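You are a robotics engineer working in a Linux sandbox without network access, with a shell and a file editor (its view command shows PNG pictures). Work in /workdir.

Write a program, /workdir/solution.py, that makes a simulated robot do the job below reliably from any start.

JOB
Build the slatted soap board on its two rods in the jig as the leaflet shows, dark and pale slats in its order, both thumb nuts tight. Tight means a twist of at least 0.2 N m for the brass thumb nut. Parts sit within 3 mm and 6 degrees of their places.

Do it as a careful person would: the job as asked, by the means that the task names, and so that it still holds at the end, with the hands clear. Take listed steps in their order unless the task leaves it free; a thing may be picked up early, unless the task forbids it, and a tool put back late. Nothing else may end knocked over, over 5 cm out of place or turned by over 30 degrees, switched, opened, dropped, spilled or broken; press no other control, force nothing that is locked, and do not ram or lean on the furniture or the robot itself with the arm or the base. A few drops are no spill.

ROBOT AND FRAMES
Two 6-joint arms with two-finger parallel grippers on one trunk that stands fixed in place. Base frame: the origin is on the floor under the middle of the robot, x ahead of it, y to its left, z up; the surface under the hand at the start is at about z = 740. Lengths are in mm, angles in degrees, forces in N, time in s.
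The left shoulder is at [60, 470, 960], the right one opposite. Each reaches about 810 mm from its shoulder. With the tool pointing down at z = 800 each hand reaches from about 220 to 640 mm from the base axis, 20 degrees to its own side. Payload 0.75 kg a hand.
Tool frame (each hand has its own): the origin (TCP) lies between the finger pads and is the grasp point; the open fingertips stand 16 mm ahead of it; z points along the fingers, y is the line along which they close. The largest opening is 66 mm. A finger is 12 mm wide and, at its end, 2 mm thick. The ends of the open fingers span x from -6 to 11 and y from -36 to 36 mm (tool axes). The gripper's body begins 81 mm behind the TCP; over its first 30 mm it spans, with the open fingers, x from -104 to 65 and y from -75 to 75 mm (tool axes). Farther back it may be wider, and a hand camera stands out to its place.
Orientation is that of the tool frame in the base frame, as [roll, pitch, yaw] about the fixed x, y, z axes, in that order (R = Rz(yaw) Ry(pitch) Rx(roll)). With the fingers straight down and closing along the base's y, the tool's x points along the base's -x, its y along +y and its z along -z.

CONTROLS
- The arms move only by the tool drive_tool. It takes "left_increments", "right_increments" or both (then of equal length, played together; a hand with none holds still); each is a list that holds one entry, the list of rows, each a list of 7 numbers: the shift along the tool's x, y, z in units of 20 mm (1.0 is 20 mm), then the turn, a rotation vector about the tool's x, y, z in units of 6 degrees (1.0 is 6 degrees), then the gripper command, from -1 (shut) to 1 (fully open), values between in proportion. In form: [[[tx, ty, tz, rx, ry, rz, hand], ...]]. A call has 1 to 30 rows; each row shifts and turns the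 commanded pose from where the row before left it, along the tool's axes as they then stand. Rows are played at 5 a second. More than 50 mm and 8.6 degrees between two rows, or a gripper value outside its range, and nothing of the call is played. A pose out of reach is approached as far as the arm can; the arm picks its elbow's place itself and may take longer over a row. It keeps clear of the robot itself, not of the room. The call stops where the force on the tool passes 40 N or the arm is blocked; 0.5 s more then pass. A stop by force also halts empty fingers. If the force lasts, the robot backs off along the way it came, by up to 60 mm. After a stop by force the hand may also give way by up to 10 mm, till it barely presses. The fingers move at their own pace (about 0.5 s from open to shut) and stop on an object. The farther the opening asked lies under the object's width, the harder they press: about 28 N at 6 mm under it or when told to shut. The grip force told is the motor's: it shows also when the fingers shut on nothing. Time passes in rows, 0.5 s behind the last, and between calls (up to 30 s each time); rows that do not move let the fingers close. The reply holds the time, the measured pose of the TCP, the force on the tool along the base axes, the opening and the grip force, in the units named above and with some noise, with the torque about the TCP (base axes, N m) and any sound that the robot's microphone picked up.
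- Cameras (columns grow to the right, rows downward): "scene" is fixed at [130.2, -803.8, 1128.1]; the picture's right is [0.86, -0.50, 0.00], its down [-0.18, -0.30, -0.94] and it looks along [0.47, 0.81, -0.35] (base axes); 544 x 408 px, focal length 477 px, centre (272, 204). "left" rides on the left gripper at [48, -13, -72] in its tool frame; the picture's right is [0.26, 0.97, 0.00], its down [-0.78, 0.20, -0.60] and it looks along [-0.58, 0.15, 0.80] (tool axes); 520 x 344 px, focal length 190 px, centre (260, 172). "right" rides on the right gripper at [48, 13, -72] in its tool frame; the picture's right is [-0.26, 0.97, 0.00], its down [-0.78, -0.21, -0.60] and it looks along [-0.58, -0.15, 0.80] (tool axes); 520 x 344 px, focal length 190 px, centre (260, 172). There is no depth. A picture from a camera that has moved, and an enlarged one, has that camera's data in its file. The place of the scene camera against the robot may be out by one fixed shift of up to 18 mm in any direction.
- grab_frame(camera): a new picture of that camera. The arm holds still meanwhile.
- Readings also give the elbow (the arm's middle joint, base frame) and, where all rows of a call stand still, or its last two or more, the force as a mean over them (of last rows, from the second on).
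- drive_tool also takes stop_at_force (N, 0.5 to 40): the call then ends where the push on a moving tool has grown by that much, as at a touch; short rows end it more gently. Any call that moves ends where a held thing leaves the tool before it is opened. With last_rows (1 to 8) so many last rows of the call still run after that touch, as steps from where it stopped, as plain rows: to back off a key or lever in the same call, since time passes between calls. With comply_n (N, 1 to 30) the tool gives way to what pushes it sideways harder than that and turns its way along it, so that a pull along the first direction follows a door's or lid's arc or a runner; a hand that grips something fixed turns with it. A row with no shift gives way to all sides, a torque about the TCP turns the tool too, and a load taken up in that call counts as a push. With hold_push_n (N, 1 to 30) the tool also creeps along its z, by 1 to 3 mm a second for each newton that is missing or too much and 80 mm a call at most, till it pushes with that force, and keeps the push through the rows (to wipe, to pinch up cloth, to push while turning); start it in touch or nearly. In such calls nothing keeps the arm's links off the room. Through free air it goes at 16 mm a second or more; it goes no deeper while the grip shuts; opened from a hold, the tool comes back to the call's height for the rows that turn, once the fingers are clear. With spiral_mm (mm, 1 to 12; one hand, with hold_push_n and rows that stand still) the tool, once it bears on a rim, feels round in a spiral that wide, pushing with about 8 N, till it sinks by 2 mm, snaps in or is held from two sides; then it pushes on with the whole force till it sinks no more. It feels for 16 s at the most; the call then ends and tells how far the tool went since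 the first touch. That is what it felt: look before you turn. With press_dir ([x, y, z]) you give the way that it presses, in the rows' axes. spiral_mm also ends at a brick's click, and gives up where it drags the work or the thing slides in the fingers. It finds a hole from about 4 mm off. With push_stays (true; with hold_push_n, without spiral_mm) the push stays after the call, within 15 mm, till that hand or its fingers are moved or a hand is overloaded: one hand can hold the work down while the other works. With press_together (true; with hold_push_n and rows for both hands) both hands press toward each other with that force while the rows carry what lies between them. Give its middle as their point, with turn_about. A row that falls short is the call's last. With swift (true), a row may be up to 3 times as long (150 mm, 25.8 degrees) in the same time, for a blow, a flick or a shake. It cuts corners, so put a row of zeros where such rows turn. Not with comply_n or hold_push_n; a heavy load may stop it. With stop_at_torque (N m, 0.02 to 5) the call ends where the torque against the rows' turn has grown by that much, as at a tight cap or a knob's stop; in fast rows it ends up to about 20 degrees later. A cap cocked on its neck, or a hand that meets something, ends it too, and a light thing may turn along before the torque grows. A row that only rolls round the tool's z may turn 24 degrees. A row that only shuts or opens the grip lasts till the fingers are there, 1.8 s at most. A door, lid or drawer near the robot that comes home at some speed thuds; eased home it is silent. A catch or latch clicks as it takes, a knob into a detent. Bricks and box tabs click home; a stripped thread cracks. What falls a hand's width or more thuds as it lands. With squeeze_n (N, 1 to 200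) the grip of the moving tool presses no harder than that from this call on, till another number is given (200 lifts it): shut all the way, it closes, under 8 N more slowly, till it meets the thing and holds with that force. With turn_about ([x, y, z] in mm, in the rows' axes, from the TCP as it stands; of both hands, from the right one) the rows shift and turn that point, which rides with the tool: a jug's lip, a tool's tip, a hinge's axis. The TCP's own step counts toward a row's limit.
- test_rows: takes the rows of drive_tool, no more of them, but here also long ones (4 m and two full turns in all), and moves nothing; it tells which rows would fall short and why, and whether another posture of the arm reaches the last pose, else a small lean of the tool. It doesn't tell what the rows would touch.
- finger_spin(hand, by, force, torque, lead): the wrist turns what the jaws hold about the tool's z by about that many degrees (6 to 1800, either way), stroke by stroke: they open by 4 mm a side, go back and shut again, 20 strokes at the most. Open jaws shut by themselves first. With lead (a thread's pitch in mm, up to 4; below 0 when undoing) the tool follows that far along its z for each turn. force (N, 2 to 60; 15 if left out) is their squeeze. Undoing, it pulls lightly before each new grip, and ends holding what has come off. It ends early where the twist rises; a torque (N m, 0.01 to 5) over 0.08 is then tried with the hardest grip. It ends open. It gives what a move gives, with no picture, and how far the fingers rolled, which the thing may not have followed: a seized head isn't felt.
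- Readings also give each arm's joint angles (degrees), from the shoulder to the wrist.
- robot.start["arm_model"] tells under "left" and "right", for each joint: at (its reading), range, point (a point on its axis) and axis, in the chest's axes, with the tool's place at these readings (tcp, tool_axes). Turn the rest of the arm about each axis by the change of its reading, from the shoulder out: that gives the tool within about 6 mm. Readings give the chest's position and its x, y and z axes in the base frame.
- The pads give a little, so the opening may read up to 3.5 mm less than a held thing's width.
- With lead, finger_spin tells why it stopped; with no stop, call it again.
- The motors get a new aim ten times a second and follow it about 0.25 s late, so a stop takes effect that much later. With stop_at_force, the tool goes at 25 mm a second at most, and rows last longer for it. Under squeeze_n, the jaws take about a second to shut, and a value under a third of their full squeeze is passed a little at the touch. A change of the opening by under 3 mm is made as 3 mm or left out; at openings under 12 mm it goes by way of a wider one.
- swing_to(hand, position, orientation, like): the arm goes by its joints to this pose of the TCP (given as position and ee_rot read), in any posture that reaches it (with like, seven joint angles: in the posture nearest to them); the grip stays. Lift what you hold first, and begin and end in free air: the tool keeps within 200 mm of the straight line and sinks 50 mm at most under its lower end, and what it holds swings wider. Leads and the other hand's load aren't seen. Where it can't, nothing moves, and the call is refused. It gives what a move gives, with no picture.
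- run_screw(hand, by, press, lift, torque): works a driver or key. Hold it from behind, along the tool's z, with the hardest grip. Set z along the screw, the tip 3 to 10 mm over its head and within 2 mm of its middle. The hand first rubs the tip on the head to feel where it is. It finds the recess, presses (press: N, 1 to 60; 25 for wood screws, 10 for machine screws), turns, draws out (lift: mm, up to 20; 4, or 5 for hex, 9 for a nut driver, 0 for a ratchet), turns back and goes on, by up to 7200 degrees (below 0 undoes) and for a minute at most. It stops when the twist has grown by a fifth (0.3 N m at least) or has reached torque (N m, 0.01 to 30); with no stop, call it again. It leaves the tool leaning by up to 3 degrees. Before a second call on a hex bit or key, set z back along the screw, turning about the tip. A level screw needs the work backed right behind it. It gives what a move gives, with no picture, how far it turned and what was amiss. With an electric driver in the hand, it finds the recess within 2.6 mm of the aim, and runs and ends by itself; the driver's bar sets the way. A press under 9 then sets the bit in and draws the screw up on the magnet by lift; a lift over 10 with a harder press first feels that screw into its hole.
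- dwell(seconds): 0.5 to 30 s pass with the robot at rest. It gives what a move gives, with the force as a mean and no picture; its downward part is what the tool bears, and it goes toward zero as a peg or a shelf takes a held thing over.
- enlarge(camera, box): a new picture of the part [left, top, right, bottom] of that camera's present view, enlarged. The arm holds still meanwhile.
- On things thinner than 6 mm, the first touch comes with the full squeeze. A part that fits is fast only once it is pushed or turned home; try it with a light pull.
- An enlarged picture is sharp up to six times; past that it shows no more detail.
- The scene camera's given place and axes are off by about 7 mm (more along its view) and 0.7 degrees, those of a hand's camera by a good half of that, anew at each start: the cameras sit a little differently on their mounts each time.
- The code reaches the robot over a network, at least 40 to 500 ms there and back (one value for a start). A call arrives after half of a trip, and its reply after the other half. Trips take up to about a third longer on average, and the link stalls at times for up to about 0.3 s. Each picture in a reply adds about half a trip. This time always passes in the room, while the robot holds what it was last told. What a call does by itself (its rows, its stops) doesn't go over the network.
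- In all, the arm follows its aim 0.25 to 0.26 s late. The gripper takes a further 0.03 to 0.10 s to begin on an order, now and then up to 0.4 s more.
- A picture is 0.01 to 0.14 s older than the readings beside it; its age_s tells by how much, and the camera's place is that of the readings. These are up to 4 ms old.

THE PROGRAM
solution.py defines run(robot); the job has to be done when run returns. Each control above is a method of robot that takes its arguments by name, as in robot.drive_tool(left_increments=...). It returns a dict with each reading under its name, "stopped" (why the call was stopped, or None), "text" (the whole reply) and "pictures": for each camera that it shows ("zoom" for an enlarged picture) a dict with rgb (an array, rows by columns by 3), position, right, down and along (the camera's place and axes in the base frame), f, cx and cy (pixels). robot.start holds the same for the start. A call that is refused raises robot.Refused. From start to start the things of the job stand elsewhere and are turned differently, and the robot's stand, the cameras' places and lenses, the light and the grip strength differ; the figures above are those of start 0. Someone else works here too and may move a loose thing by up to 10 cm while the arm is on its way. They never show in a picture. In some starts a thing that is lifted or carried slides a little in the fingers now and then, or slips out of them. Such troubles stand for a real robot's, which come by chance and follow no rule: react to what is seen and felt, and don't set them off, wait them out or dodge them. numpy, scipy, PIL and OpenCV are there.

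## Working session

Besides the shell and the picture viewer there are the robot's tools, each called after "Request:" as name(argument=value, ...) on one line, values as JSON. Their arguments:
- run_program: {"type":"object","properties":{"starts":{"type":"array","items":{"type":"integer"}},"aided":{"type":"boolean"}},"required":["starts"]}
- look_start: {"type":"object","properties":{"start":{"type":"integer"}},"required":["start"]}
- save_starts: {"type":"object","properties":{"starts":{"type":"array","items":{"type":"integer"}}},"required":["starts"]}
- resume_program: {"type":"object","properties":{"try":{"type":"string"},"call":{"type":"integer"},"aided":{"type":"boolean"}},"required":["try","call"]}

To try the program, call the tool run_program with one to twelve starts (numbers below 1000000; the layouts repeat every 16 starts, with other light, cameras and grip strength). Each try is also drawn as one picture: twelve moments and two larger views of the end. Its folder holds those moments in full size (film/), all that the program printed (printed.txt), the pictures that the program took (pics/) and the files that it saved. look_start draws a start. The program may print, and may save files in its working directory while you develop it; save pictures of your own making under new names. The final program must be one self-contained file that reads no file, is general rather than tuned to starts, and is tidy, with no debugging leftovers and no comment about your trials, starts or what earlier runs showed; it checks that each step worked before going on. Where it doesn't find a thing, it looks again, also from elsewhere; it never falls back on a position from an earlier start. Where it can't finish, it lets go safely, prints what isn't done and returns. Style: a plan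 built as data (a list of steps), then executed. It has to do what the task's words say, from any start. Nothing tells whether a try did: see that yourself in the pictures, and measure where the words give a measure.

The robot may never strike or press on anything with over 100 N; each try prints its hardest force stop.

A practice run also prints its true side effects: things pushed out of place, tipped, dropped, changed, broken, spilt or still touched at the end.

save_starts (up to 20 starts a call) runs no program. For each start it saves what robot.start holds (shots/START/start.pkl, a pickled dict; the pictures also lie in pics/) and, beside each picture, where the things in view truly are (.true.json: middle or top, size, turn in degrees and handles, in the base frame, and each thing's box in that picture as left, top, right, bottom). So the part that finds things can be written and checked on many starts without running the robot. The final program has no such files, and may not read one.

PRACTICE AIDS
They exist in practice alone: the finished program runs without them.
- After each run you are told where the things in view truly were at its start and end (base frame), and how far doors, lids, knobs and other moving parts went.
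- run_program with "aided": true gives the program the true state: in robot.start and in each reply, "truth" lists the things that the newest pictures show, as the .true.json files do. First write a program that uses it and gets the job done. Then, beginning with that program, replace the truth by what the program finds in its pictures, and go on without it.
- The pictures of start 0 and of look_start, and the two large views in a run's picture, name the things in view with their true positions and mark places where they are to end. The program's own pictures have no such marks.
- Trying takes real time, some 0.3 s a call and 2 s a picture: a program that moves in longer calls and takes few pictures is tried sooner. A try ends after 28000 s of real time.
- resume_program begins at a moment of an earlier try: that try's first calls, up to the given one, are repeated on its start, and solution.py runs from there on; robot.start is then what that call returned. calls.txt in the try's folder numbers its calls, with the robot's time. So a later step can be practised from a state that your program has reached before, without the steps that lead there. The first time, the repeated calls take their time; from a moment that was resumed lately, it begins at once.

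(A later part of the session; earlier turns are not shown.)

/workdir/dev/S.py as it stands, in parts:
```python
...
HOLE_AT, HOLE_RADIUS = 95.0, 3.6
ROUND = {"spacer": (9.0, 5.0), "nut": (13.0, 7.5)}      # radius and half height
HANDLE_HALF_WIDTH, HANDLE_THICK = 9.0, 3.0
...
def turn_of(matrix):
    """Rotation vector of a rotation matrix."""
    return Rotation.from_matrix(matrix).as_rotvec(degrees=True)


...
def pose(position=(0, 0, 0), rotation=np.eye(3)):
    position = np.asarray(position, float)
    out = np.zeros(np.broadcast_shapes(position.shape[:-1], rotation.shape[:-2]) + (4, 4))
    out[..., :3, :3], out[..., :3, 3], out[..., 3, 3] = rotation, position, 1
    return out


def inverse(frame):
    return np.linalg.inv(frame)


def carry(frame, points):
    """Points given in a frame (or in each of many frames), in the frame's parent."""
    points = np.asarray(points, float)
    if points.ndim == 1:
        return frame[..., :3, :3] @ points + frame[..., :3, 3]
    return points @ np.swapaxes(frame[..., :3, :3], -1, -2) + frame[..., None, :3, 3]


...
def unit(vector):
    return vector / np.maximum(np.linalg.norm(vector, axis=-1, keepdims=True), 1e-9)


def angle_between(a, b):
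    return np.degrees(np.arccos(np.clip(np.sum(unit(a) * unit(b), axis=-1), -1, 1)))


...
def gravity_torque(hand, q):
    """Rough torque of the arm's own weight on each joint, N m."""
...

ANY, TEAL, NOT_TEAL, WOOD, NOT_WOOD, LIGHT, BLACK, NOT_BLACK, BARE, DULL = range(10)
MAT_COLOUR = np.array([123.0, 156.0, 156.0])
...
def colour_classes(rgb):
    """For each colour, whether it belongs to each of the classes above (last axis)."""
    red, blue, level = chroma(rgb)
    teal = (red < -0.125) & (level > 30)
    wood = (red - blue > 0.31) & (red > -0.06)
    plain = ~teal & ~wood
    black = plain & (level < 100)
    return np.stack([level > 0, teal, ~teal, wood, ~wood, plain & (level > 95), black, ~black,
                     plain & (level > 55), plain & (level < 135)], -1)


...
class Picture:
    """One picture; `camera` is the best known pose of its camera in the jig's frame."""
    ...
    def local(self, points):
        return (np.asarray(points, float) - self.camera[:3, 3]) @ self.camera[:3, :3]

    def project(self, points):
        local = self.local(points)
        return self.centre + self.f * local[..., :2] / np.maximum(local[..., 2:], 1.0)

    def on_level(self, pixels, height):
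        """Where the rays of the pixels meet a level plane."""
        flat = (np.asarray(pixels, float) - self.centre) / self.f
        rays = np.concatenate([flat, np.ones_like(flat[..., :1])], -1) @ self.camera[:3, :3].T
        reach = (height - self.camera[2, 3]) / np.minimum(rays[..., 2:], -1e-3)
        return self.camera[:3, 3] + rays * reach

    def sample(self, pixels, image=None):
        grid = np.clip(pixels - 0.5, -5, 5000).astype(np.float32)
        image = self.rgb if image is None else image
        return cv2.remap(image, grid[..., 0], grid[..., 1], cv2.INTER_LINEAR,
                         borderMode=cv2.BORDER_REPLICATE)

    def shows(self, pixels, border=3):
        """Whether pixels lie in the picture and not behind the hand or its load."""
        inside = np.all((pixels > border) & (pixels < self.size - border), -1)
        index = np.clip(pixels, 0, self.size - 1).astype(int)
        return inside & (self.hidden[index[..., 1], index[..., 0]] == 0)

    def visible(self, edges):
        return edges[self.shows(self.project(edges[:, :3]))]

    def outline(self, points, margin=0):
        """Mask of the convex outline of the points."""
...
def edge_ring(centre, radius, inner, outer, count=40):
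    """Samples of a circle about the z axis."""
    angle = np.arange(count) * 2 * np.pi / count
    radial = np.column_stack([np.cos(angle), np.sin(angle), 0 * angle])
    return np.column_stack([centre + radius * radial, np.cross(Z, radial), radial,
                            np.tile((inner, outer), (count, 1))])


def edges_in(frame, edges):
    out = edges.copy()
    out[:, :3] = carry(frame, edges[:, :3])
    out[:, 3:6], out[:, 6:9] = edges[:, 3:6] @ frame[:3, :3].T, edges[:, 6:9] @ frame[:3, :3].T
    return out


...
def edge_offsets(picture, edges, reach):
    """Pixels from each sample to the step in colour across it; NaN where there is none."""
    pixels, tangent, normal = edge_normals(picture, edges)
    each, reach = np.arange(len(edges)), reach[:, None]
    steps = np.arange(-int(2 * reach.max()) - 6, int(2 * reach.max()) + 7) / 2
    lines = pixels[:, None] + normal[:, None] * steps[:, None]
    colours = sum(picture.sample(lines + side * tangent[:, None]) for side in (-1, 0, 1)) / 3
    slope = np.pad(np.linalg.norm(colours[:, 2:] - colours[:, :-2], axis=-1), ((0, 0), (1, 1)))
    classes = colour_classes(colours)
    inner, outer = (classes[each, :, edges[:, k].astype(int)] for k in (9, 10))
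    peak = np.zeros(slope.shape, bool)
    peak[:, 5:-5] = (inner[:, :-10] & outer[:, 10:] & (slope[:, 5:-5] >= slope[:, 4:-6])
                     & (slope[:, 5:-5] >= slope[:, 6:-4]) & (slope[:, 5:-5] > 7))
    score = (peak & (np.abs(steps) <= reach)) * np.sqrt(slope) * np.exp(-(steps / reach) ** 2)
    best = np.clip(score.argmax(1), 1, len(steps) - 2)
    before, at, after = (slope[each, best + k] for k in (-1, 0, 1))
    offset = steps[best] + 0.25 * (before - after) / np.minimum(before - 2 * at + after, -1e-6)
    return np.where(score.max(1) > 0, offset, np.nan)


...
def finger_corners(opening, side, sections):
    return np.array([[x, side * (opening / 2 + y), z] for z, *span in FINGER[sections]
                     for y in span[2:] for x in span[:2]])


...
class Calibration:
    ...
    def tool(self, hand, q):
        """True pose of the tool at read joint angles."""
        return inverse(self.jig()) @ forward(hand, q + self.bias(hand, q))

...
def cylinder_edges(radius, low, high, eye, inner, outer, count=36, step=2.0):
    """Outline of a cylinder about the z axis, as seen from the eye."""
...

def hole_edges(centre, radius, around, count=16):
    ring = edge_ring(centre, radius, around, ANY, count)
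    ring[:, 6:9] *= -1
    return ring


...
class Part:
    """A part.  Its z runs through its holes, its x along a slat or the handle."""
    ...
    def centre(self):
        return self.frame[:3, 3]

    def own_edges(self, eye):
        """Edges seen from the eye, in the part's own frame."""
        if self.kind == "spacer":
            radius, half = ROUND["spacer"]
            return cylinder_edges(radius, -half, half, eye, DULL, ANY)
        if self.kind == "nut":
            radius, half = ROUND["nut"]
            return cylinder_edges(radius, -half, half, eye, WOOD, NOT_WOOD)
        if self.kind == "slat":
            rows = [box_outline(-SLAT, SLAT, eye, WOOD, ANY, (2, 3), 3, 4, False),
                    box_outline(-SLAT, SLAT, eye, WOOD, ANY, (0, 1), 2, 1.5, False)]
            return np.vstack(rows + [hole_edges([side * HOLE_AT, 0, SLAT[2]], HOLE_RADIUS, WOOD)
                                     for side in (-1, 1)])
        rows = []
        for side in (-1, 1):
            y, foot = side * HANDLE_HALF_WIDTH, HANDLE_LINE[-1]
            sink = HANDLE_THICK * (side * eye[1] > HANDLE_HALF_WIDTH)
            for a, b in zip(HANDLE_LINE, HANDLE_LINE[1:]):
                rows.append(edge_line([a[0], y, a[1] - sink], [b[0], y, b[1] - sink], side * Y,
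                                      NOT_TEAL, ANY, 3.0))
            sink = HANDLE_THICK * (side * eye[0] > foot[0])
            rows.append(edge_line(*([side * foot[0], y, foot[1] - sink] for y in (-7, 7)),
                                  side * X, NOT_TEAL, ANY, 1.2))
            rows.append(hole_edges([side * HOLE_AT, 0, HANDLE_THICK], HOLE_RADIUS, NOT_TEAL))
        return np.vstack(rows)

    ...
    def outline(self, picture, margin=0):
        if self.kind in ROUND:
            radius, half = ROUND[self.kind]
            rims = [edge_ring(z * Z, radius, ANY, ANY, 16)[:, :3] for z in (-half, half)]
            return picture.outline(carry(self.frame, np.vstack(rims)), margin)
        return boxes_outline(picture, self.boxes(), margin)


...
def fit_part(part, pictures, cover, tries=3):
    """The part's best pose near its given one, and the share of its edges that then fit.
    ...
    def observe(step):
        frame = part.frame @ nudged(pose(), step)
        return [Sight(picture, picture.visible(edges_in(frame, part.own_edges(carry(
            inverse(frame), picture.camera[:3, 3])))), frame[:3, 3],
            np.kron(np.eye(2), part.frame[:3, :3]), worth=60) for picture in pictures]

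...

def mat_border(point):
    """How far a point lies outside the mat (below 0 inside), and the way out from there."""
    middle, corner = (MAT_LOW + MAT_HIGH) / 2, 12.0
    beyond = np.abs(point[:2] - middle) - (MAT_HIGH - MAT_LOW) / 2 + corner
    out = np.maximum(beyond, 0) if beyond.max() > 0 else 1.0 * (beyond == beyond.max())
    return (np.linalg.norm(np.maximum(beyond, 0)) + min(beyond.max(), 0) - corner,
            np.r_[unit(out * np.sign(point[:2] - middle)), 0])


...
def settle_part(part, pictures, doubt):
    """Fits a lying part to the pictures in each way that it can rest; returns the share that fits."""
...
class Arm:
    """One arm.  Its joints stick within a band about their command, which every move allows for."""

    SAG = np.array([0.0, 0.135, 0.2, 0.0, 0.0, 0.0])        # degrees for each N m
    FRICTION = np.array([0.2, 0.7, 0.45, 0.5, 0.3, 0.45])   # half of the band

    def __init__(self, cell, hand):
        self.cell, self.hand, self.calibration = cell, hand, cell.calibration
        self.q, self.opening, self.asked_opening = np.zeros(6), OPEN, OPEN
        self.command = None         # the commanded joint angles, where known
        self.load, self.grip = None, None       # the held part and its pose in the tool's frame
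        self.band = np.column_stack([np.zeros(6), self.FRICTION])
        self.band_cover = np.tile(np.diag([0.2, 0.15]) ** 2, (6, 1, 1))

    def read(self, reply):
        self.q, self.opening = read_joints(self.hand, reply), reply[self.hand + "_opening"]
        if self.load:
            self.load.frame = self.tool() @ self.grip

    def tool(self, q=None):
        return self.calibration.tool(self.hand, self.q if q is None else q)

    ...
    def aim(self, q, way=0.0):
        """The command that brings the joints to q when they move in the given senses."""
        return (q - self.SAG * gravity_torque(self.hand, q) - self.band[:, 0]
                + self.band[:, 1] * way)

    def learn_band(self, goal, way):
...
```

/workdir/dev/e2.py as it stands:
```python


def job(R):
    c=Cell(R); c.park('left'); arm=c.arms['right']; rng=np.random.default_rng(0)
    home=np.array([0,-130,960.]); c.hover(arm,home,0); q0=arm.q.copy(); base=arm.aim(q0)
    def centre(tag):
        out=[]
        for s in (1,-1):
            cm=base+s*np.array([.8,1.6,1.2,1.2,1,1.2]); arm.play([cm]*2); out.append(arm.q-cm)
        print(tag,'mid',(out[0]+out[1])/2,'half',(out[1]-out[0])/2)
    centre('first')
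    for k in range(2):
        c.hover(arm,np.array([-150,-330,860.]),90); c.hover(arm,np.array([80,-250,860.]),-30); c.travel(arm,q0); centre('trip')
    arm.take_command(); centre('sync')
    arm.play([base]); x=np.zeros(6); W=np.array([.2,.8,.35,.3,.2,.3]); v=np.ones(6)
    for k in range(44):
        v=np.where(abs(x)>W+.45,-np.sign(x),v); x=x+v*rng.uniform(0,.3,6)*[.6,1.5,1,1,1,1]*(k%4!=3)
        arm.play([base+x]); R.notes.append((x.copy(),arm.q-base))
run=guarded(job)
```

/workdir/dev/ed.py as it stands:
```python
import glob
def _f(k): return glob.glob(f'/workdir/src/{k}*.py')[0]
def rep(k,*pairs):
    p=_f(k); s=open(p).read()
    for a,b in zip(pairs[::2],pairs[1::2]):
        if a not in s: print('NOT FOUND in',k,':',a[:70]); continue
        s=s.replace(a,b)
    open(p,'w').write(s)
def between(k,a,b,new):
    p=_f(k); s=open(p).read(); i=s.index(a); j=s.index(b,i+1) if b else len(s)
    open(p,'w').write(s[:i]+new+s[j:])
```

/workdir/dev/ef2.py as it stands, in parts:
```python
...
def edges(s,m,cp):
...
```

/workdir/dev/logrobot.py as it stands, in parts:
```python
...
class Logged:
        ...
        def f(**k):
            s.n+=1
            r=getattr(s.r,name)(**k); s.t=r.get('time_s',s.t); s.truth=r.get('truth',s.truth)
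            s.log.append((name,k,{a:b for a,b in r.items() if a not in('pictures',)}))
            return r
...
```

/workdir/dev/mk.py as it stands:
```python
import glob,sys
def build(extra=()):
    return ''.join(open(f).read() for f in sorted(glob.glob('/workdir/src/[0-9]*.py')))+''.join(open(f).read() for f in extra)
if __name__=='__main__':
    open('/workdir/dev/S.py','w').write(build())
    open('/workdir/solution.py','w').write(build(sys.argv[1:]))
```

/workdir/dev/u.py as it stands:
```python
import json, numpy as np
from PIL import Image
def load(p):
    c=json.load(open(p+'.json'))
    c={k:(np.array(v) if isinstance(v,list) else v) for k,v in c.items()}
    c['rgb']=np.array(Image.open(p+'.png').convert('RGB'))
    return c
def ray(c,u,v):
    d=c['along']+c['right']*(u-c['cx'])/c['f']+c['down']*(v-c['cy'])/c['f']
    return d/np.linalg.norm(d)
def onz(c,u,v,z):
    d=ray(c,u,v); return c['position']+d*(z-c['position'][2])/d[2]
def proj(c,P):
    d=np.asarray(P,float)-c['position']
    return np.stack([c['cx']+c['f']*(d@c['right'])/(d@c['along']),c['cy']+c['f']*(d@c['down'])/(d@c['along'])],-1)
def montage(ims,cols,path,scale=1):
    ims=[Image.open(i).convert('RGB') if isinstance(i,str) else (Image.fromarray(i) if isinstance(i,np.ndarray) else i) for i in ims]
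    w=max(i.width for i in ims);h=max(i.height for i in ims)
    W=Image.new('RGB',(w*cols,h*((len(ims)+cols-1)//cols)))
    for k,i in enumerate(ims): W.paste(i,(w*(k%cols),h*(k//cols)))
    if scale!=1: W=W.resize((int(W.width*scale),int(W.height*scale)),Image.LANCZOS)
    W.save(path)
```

View /tmp/a.png

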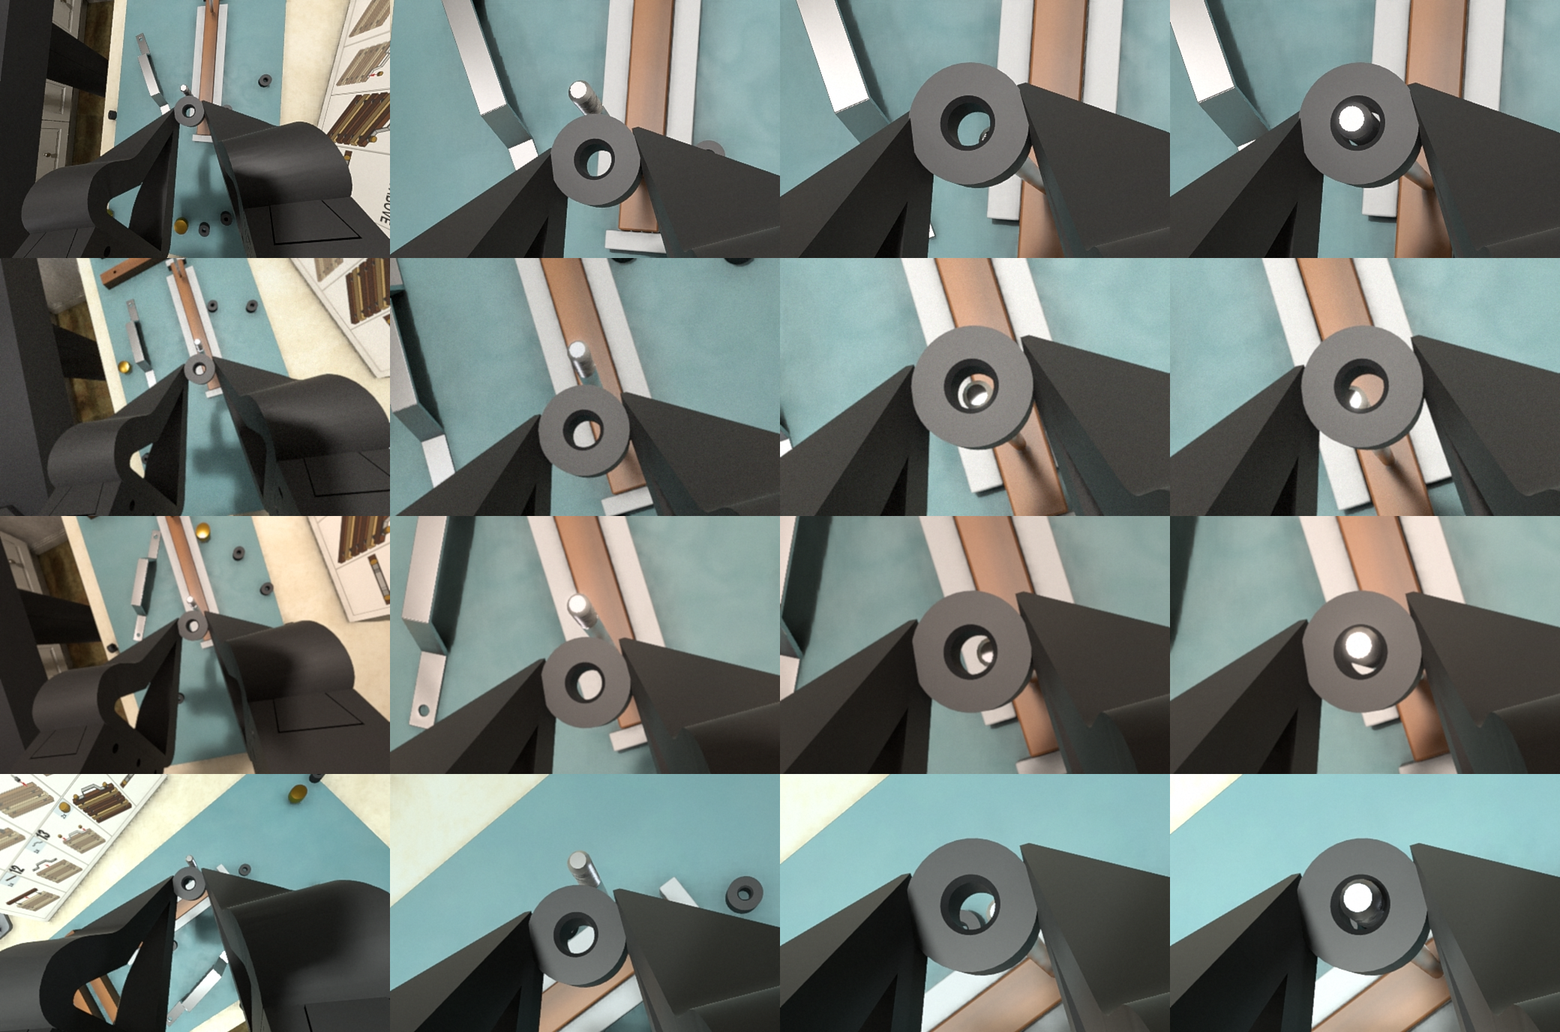

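```bash
cd /workdir/dev; python3 - <<'EOF'
from ed import *
rep(20,"ANY, TEAL, NOT_TEAL, WOOD, NOT_WOOD, LIGHT, BLACK, NOT_BLACK, BARE, DULL = range(10)",
"ANY, TEAL, NOT_TEAL, WOOD, NOT_WOOD, LIGHT, BLACK, NOT_BLACK, BARE, DULL, GREY, DARKER, BRIGHTER = range(13)",
"plain & (level > 55), plain & (level < 135)], -1)","plain & (level > 55), plain & (level < 135), plain, level > 0, level > 0], -1)",
"""    peak = np.zeros(slope.shape, bool)
    peak[:, 5:-5] = (inner[:, :-10] & outer[:, 10:] & (slope[:, 5:-5] >= slope[:, 4:-6])
                     & (slope[:, 5:-5] >= slope[:, 6:-4]) & (slope[:, 5:-5] > 7))
""","""    sense = 1.0 * (edges[:, 10:] == BRIGHTER) - (edges[:, 10:] == DARKER)
    rise = np.mean(colours[:, 10:] - colours[:, :-10], -1)
    peak = np.zeros(slope.shape, bool)
    peak[:, 5:-5] = (inner[:, :-10] & outer[:, 10:] & (sense * rise >= 0) & (slope[:, 5:-5] > 7)
                     & (slope[:, 5:-5] >= slope[:, 4:-6]) & (slope[:, 5:-5] >= slope[:, 6:-4]))
""")
rep(40,"""def hole_edges(centre, radius, around, count=16):
    ring = edge_ring(centre, radius, around, ANY, count)
    ring[:, 6:9] *= -1
    return ring
""",'''def hole_edges(centre, radius, around, within=ANY, count=16):
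    ring = edge_ring(centre, radius, around, within, count)
    ring[:, 6:9] *= -1
    return ring


def spacer_edges(eye, close):
    """Outline of a spacer and, in a close view, the rim of its face and both ends of its bore."""
    radius, half = ROUND["spacer"]
    if not close:
        return cylinder_edges(radius, -half, half, eye, DULL, ANY)
    face = half * np.sign(eye[2]) * Z
    rim, bore = edge_ring(face, radius, GREY, ANY, 36), hole_edges(-0.86 * face, 3.4, ANY, BRIGHTER)
    rays = (eye - bore[:, :3]) / (eye[2] - bore[:, 2:3])
    through = np.linalg.norm((bore[:, :3] + 1.72 * face[2] * rays)[:, :2], axis=1) < 2.9
    rows = [cylinder_edges(radius, -half, half, eye, GREY, ANY), rim[rim[:, 6:9] @ eye > radius]]
    if abs(unit(eye)[2]) > 0.4:
        rows += [hole_edges(face, 4.1, GREY, DARKER, 24), bore[through]]
    return np.vstack(rows)
''',
'''    def own_edges(self, eye):
        """Edges seen from the eye, in the part's own frame."""
        if self.kind == "spacer":
            radius, half = ROUND["spacer"]
            return cylinder_edges(radius, -half, half, eye, DULL, ANY)
''','''    def own_edges(self, eye, focal=0.0):
        """Edges seen from the eye, in the part's own frame."""
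        if self.kind == "spacer":
            return spacer_edges(eye, close=focal > 2 * np.linalg.norm(eye))
''',
"""            inverse(frame), picture.camera[:3, 3])))), frame[:3, 3],""","""            inverse(frame), picture.camera[:3, 3]), picture.f))), frame[:3, 3],""",
"def mat_border(point):",'''def find_tip(picture, near):
    """Where a picture shows the bright flat end of a rod, about a point; None if it does not."""
    span = np.arange(-40, 41) * 0.15
    centres, score = near + np.dstack(np.meshgrid(span, span, [0.0], indexing="ij")), 0.0
    for out in edge_ring(0 * Z, 1.0, ANY, ANY, 16)[:, :3]:
        inner, outer = (picture.sample(picture.project(centres + radius * out)).mean(-1)
                        for radius in (1.5, 2.3))
        score = score + np.tanh((inner - outer) / 30) / 16
    score *= picture.shows(picture.project(centres))
    best = centres[np.unravel_index(score.argmax(), score.shape)]
    weight = np.maximum(score - 0.8 * score.max(), 0) * (np.linalg.norm(centres - best, axis=-1) < 1)
    find_tip.score = score.max()
    return np.tensordot(weight / weight.sum(), centres, 2) if score.max() > 0.45 else None


def mat_border(point):''')
rep(50,"""    SAG = np.array([0.0, 0.135, 0.2, 0.0, 0.0, 0.0])        # degrees for each N m
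    FRICTION = np.array([0.2, 0.7, 0.45, 0.5, 0.3, 0.45])   # half of the band
""","""    SAG = np.array([0.0, 0.135, 0.18, 0.6, 0.0, 0.0])       # degrees for each N m
    FRICTION = np.array([0.1, 0.3, 0.2, 0.15, 0.1, 0.0])    # half of the band
    LOADED = np.array([0.0, 0.07, 0.0, 0.0, 0.0, 0.0])      # and its growth for each N m
""","""        return (q - self.SAG * gravity_torque(self.hand, q) - self.band[:, 0]
                + self.band[:, 1] * way)
""","""        torque = gravity_torque(self.hand, q)
        return (q - self.SAG * torque - self.band[:, 0]
                + (self.band[:, 1] + self.LOADED * np.abs(torque)) * way)
""")
EOF
python3 mk.py logrobot.py e2.py
cat > pics.py <<'EOF'
from S import *
import u,pickle,glob,os
np.set_printoptions(precision=2,suppress=True,linewidth=170)
def pictures(run):
    BAND,PICS=pickle.load(open(f'{run}/band.pkl','rb')); out=[]
    for d in PICS:
        n=d['n']; f=[x for x in (f'{run}/pics/{n:03d}_zoom',f'{run}/pics/{n:03d}_{d["hand"]}') if os.path.exists(x+'.png')]
        if not f: continue
        p=Picture(u.load(f[0]),d['hand'],d['gains']); p.camera=d['camera']; p.tool=d['tool']; p.d=d; p.n=n
        for side in (-1,1):
            for k in range(3): p.hidden|=p.outline(carry(p.tool,finger_corners(d['opening'],side,[k,k+1])),2+5*k)
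        out.append(p)
    return out
def show(p,parts=(),points=(),k=1,text=''):
    im=cv2.resize(np.clip(p.rgb,0,255).astype(np.uint8),None,fx=k,fy=k,interpolation=cv2.INTER_CUBIC)
    for part in parts:
        e=p.visible(edges_in(part.frame,part.own_edges(carry(inverse(part.frame),p.camera[:3,3]),p.f)))
        e=e[p.local(e[:,:3])[:,2]>15]
        if not len(e): continue
        off=edge_offsets(p,e,np.full(len(e),2*np.sqrt(max(p.f/200,1))))
        for x,o in zip(p.project(e[:,:3]),off): cv2.circle(im,tuple(int(v) for v in (x*k-.5)*16),16,(0,255,0) if abs(o)<1.2*np.sqrt(max(p.f/200,1)) else (255,0,0),-1,cv2.LINE_AA,4)
    for x in points:
        if x is not None: cv2.circle(im,tuple(int(v) for v in (p.project(x)*k-.5)*16),32,(255,0,255),-1,cv2.LINE_AA,4)
    cv2.putText(im,f'{p.n} {text}',(4,16),0,.5,(255,255,0),1)
    return im
EOF
cat > t2.py <<'EOF'
from pics import *
ims=[]
for s in (0,4,6,7,8,10,11,15):
    P=pictures(f'../runs/007_start{s}'); L=[p for p in P if p.d['load']]
    for i,p in enumerate(L[1:]):
        g=p.d['load'][1]; part=Part('spacer',p.tool@g); hd=unit(p.tool[:3,2]*[1,1,0]); 
        zz=part.frame[:3,2]; xx=unit(np.cross(p.tool[:3,1],zz)); part.frame[:3,:3]=np.c_[xx,np.cross(zz,xx),zz]; f0=part.frame.copy()
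        part.frame,sh=fit_part(part,[p],np.diag([2,.8,1.5,1.5,5,.1])**2)
        d=inverse(f0)@part.frame; tip=find_tip(p,np.array([0,-95,915.]))
        print(s,i,'share %.2f'%sh,d[:3,3],turn_of(d[:3,:3]),'hole',carry(part.frame,[0,0,-5])-[0,-95,915],'tip',None if tip is None else tip-[0,-95,915],'%.2f'%find_tip.score)
        if i==0: ims.append(show(p,[part],[tip]))
u.montage(ims,3,'/tmp/a.png')
EOF
python3 t2.py
```

```text
0 0 share 0.08 [ 0.04 -0.27 -0.01] [ 0.23  1.72 -0.  ] hole [  7.63 -18.15   0.53] tip None 0.05
0 1 share 0.60 [ 0.42 -0.08  2.88] [ -0.93 -11.55  -0.  ] hole [ 1.52 -1.37 -8.93] tip [ 3.8  -0.94  0.  ] 0.83
6 0 share 0.09 [-0.51  0.36 -0.13] [-0.16  1.75  0.  ] hole [-20.35  12.12   6.48] tip None 0.03
6 1 share 0.92 [1.75 0.84 9.72] [-1.18  0.97  0.  ] hole [-1.24 -0.25 -1.74] tip [-0.56  0.8  -0.  ] 0.71
7 0 share 0.80 [ 0.92 -1.41  7.49] [-1.56  5.3   0.  ] hole [-2.56  0.49 14.4 ] tip [-4.84  0.49  0.  ] 0.73
8 0 share 0.88 [0.77 1.66 7.23] [-1.19  7.16  0.  ] hole [ 2.48  0.46 -6.41] tip [ 2.94 -1.88 -0.  ] 0.66
10 0 share 0.91 [2.51 2.13 7.27] [-0.55  4.36  0.  ] hole [ 3.05 -0.76 11.53] tip [-0.52  0.55 -0.  ] 0.76
```

View /tmp/a.png

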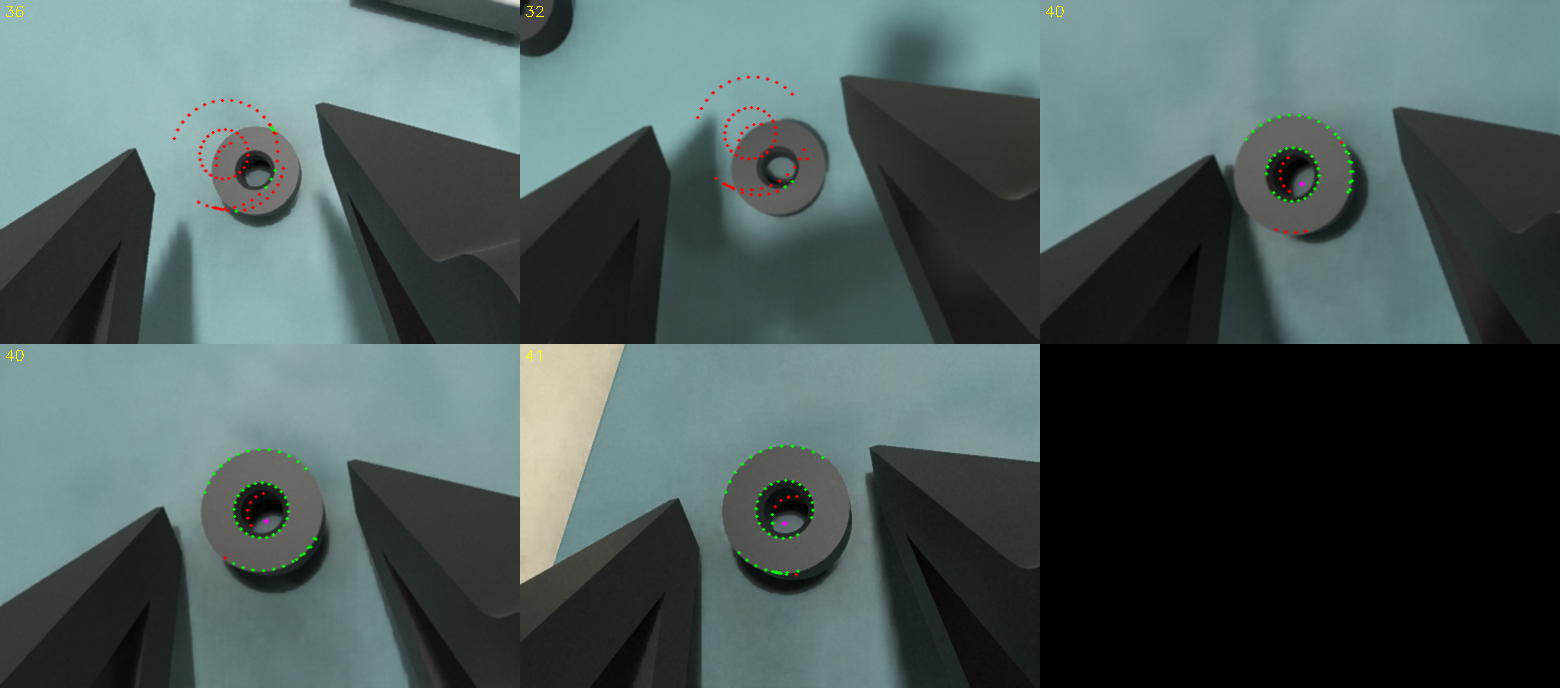

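```bash
cd /workdir/dev; python3 -c "
import pickle
B,P=pickle.load(open('../runs/007_start0/band.pkl','rb')); print([d['n'] for d in P])
L,_=pickle.load(open('../runs/007_start0/log.pkl','rb')); print(len(L))"; head -30 ../runs/007_start0/calls.txt; wc -l ../runs/007_start0/calls.txt
```

```text
[0, 0, 4, 6, 8, 11, 13, 15, 17, 19, 20, 22, 23, 25, 26, 28, 29, 32, 35, 36, 41, 43]
44
1 1.0 s swing_to
2 7.7 s drive_tool
3 9.1 s drive_tool
4 9.3 s grab_frame
5 11.9 s drive_tool
6 12.3 s grab_frame
7 14.9 s drive_tool
8 15.1 s grab_frame
9 16.2 s swing_to
10 22.5 s drive_tool
11 22.7 s grab_frame
12 25.4 s drive_tool
13 25.6 s grab_frame
14 28.5 s drive_tool
15 28.7 s grab_frame
16 31.4 s drive_tool
17 31.6 s grab_frame
18 37.2 s drive_tool
19 37.3 s grab_frame
20 37.7 s enlarge
21 40.4 s drive_tool
22 40.6 s grab_frame
23 40.9 s enlarge
24 44.7 s drive_tool
25 44.9 s grab_frame
26 45.4 s enlarge
27 50.9 s drive_tool
28 51.1 s grab_frame
29 51.8 s enlarge
30 54.0 s drive_tool
44 ../runs/007_start0/calls.txt
```

```bash
cd /workdir/dev; python3 - <<'EOF'
s=open('pics.py').read()
a=s.index("    for d in PICS:"); b=s.index("        p=Picture(")
s=s[:a]+"""    fs=[f[:-4] for f in sorted(glob.glob(f'{run}/pics/*.png')) if 'scene' not in f and not os.path.basename(f).startswith('000_')]
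    PICS=[d for d in PICS if d['n']>0]
    for d,f in zip(PICS[::-1],fs[::-1]):
        n=d['n']; f=[f]
"""+s[b:]
s=s.replace("    return out\ndef show","    return out[::-1]\ndef show")
open('pics.py','w').write(s)
EOF
python3 t2.py
```

```text
0 0 share 0.93 [2.47 1.34 9.73] [-1.16  0.75  0.  ] hole [  9.83 -20.15  10.25] tip [ 0.08  0.33 -0.  ] 1.00
0 1 share 0.97 [2.02 1.36 9.69] [-1.09  0.81  0.  ] hole [ 0.43 -0.97 15.82] tip [-4.78  0.64  0.  ] 0.63
0 2 share 0.85 [0.94 0.95 7.79] [-2.22  8.67  0.  ] hole [ 2.08  0.05 -4.06] tip [ 0.48  0.38 -0.  ] 1.00
4 0 share 0.96 [2.67 0.79 9.27] [-0.52  0.59  0.  ] hole [ -2.28 -25.86  17.05] tip [0.18 0.39 0.  ] 0.98
4 1 share 0.96 [2.66 0.79 9.25] [-0.46  0.56  0.  ] hole [ 1.52 -2.68 15.35] tip [ 0.18 -0.52  0.  ] 0.81
4 2 share 0.96 [2.67 0.8  9.27] [-0.48  0.54  0.  ] hole [ 8.15 -1.88 10.33] tip [ 5.49  0.03 -0.  ] 0.67
6 0 share 0.92 [1.75 0.84 9.72] [-1.16  0.96  0.  ] hole [-22.54  12.97  16.34] tip [-0.16 -0.61  0.  ] 0.65
6 1 share 0.97 [1.76 0.84 9.79] [-1.15  0.99  0.  ] hole [-1.64 -0.86 15.89] tip [ 3.45 -3.63 -0.  ] 0.61
6 2 share 0.91 [1.76 0.82 9.73] [-1.26  0.84  0.  ] hole [-1.25 -0.21 -1.73] tip [ 0.14 -0.69  0.  ] 1.00
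7 0 share 0.83 [2.32 0.82 8.37] [ 0.52  0.53 -0.  ] hole [ -1.27 -21.19  10.57] tip [0.12 0.36 0.  ] 0.97
7 1 share 0.87 [2.31 0.88 8.55] [ 0.49  0.38 -0.  ] hole [-0.27 -1.56 15.41] tip [-4.14 -1.19  0.  ] 0.78
7 2 share 0.45 [0.12 0.04 1.14] [ 0.01  6.93 -0.  ] hole [ -0.5    1.39 -13.11] tip [-0.46  0.09 -0.  ] 1.00
8 0 share 0.97 [1.58 1.05 9.17] [-0.79  0.54  0.  ] hole [  3.29 -22.24  18.23] tip [ 0.08  0.77 -0.  ] 0.98
8 1 share 0.97 [1.57 1.05 9.16] [-0.69  0.63  0.  ] hole [ 0.84 -1.18 15.42] tip [-1.72  4.23  0.  ] 0.85
8 2 share 0.90 [0.7  0.76 7.67] [-1.73  7.21  0.  ] hole [ 1.53  0.45 -5.97] tip [-0.04  0.8   0.  ] 1.00
10 0 share 0.98 [3.03 1.1  9.08] [-0.72  0.54  0.  ] hole [  8.03 -23.49  16.76] tip [0.41 0.21 0.  ] 1.00
10 1 share 0.97 [3.01 1.08 9.  ] [-0.67  0.65  0.  ] hole [ 2.23 -1.82 13.24] tip [-2.39  0.37  0.  ] 0.54
10 2 share 0.88 [2.36 0.89 7.8 ] [-0.95  4.85  0.  ] hole [ 1.76 -0.44 -1.05] tip [0.26 0.62 0.  ] 1.00
11 0 share 0.95 [2.58 1.13 7.02] [-0.93  1.68  0.  ] hole [-20.48   8.77  14.71] tip [ 0.31 -0.88 -0.  ] 0.90
11 1 share 1.00 [2.64 1.19 7.2 ] [-0.76  1.52  0.  ] hole [-1.49  1.27 14.  ] tip [3.03 0.48 0.  ] 0.68
11 2 share 0.83 [2.16 1.01 6.34] [-1.33  4.76  0.  ] hole [-0.83 -0.74 -6.94] tip [ 0.15 -0.75 -0.  ] 1.00
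15 0 share 0.93 [2.99 1.21 8.25] [-1.06  1.49  0.  ] hole [-22.85  -4.24  12.86] tip [ 0.15 -0.26 -0.  ] 1.00
15 1 share 0.87 [2.96 1.2  8.19] [-0.98  1.68  0.  ] hole [-1.98 -1.06 15.31] tip [-0.44  3.93  0.  ] 0.89
15 2 share 0.40 [0.86 0.52 2.52] [-0.42  5.68  0.  ] hole [ -1.15  -1.23 -14.27] tip [-1.89 -0.3   0.  ] 1.00
```

View /tmp/a.png

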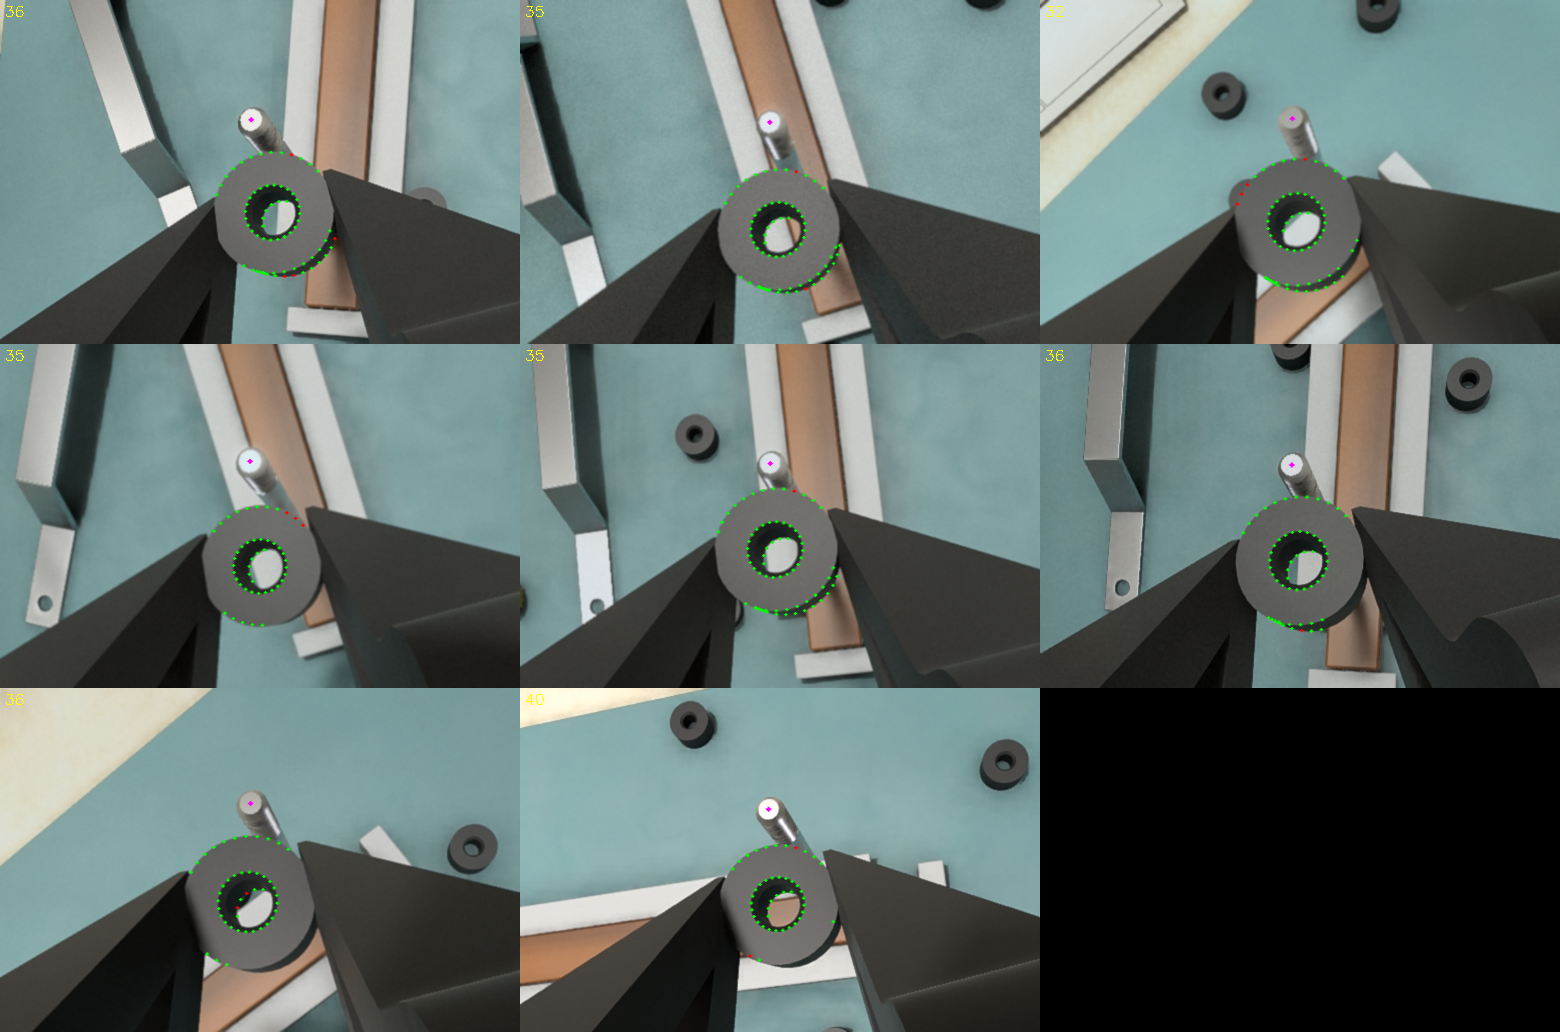

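```bash
cd /workdir/dev; python3 -c "
import ov,glob,json
seen={}
for f in glob.glob('../shots/*/pics/*.true.json'):
    for t in json.load(open(f))['things']:
        seen.setdefault((t['name'],tuple(t['size']) if 'size' in t else None),[]).append(t)
for k,v in sorted(seen.items(),key=lambda kv:-len(kv[1]))[:14]: print(k,len(v),{a:b for a,b in v[0].items() if a not in('name','size')})
"; cat > t3.py <<'EOF'
from pics import *
import ov,tcal
for s in (0,4,6,7,8,10,11,15):
    P=pictures(f'../runs/007_start{s}'); Z_=[p for p in P if not p.d['load'] and p.f>300][-2:]
    off=np.r_[np.add([528,-100],tcal.SHIFT[s%16]),0]
    for p in Z_:
        c=p.on_level(np.array([260.,172]),758)
        part=Part('spacer',pose([*c[:2],756])); part.frame,sh=fit_part(part,[p],np.diag([3,3,8,.1,.1,.1])**2,6)
        d=p.camera[2,3]-758; d2=p.camera[2,3]-part.centre[2]-5
        print(s,'%.2f'%sh,part.centre,'radius %.2f'%(9*d/d2))
EOF
python3 t3.py
```

```text
('slat spacer', (18.0, 18.0, 10.0)) 474 {'centre': [404.0, -169.0, 753.0], 'yaw': -133.0, 'tilt': 0, 'foot_top_z': [748.0, 758.0], 'box': [243, 261, 256, 274]}
('dark teak slat', (260.0, 24.0, 18.0)) 144 {'centre': [448.0, 135.0, 757.0], 'yaw': 0.0, 'tilt': 0, 'foot_top_z': [748.0, 766.0], 'box': [119, 137, 240, 193]}
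('pale ash slat', (260.0, 24.0, 18.0)) 96 {'centre': [448.0, 243.0, 757.0], 'yaw': 0.0, 'tilt': 0, 'foot_top_z': [748.0, 766.0], 'box': [98, 116, 216, 164]}
('steel hanging handle', (214.0, 18.0, 31.0)) 48 {'centre': [358.0, -50.0, 763.0], 'yaw': -90.0, 'tilt': 0, 'foot_top_z': [748.0, 779.0], 'box': [156, 201, 225, 279]}
('brass thumb nut', (26.0, 26.0, 15.0)) 6 {'centre': [390.0, -217.0, 755.0], 'yaw': -131.0, 'tilt': 0, 'foot_top_z': [748.0, 763.0], 'box': [258, 301, 270, 314]}
0 0.84 [ -24.95 -191.59  766.36] radius 10.05
0 0.83 [ -25.04 -191.14  762.9 ] radius 10.08
4 0.84 [  -3.36 -293.06  765.5 ] radius 10.04
4 0.81 [  -3.37 -293.32  762.8 ] radius 10.06
6 0.93 [ -37.79 -266.05  765.16] radius 10.01
6 0.84 [ -38.27 -265.72  762.12] radius 10.03
7 0.86 [  -2.53 -249.03  765.44] radius 10.01
7 0.81 [  -2.22 -248.83  762.96] radius 10.05
8 0.84 [ -87.33 -320.07  764.74] radius 9.98
8 0.83 [ -87.28 -319.63  762.55] radius 10.06
10 0.82 [-146.76 -233.47  766.4 ] radius 10.13
10 0.82 [-146.55 -233.46  763.23] radius 10.19
11 0.85 [-125.41 -293.14  764.7 ] radius 10.05
11 0.81 [-125.98 -293.53  761.74] radius 10.06
15 0.80 [  -9.02 -278.9   765.61] radius 10.04
15 0.80 [  -9.04 -278.98  762.89] radius 10.06
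```

```bash
cd /workdir/dev; python3 - <<'EOF'
from ed import *
rep(10,'"spacer": (9.0, 5.0)','"spacer": (10.0, 5.0)')
rep(40,"hole_edges(-0.86 * face, 3.4, ANY, BRIGHTER)","hole_edges(-0.86 * face, 3.75, ANY, BRIGHTER)","axis=1) < 2.9","axis=1) < 3.2","hole_edges(face, 4.1, GREY","hole_edges(face, 4.55, GREY")
EOF
python3 mk.py logrobot.py e2.py; python3 t2.py | awk 'NR%3!=2'; cat > t4.py <<'EOF'
from pics import *
import ov,tcal
ims=[]
for s in (0,4,7,8,10,11,15):
    run=f'../runs/007_start{s}'; P=pictures(run); Z_=[p for p in P if not p.d['load'] and p.f>300][:-2]
    loose=pickle.load(open(run+'/log.pkl','rb'))[1][0][1]
    for p in Z_:
        c=p.on_level(np.array([260.,172]),758); k,sh,f=min(loose,key=lambda l:np.linalg.norm(l[2][:3,3]-c))
        part=Part(k,f.copy()); sh=settle_part(part,[p],2.)
        im=show(p,[part],text=f'{s} {sh:.2f} z{part.centre[2]:.1f} t{angle_between(part.frame[:3,2],Z):.0f}',k=1)
        ims.append(np.vstack([im[:22,:260],im[62:282,130:390]]))
u.montage(ims,5,'/tmp/a.png',1.2)
EOF
python3 t4.py
```

```text
0 0 share 0.94 [ 0.7  -0.04  1.33] [-0.33  0.11  0.  ] hole [  8.03 -18.86   1.86] tip [ 0.08  0.33 -0.  ] 1.00
0 2 share 0.91 [ 0.22 -0.04  1.36] [-0.68  0.19  0.  ] hole [  1.26  -0.18 -10.55] tip [ 0.48  0.38 -0.  ] 1.00
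4 0 share 0.96 [ 1.03 -0.05  0.64] [-0.07  0.13  0.  ] hole [ -2.95 -24.25   8.42] tip [0.18 0.39 0.  ] 0.98
4 2 share 0.97 [ 1.03 -0.05  0.69] [-0.17  0.2   0.  ] hole [ 7.75 -0.01  1.77] tip [ 5.49  0.03 -0.  ] 0.67
6 0 share 0.92 [-0.29 -0.03  1.6 ] [-0.36  0.29  0.  ] hole [-20.45  12.65   8.21] tip [-0.16 -0.61  0.  ] 0.65
6 2 share 0.93 [-0.27 -0.03  1.73] [-0.39  0.42  0.  ] hole [ 0.91 -0.56 -9.72] tip [ 0.14 -0.69  0.  ] 1.00
7 0 share 0.96 [ 1.65 -0.12  0.96] [ 1.54 -0.56  0.  ] hole [ -2.09 -20.54   3.17] tip [0.12 0.36 0.  ] 0.97
7 2 share 0.96 [ 1.42 -0.24  0.91] [ 0.05  2.28 -0.  ] hole [ -0.93  -0.27 -13.38] tip [-0.46  0.09 -0.  ] 1.00
8 0 share 0.99 [-0.18 -0.06  0.7 ] [-0.13 -0.02  0.  ] hole [  2.16 -20.55   9.77] tip [ 0.08  0.77 -0.  ] 0.98
8 2 share 0.91 [-0.17 -0.06  0.81] [-0.26  0.16  0.  ] hole [  0.81   0.67 -12.87] tip [-0.04  0.8   0.  ] 1.00
10 0 share 0.98 [1.05 0.05 1.15] [ 0.22 -0.43  0.  ] hole [  6.66 -21.96   8.82] tip [0.41 0.21 0.  ] 1.00
10 2 share 0.93 [1.04 0.03 1.16] [-0.02 -0.25 -0.  ] hole [ 0.81  0.23 -7.72] tip [0.26 0.62 0.  ] 1.00
11 0 share 0.96 [1.21 0.04 0.07] [ 0.12 -0.6   0.  ] hole [-18.98   9.21   7.77] tip [ 0.31 -0.88 -0.  ] 0.90
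11 2 share 0.91 [ 1.1   0.01 -0.09] [ 0.03  0.38 -0.  ] hole [  0.18  -0.22 -13.39] tip [ 0.15 -0.75 -0.  ] 1.00
15 0 share 0.98 [1.74 0.03 1.23] [-0.27 -0.19 -0.  ] hole [-21.84  -3.     5.84] tip [ 0.15 -0.26 -0.  ] 1.00
15 2 share 0.80 [ 1.71 -0.03  1.19] [-0.63  0.01  0.  ] hole [ -2.55  -0.79 -15.62] tip [-1.89 -0.3   0.  ] 1.00
```

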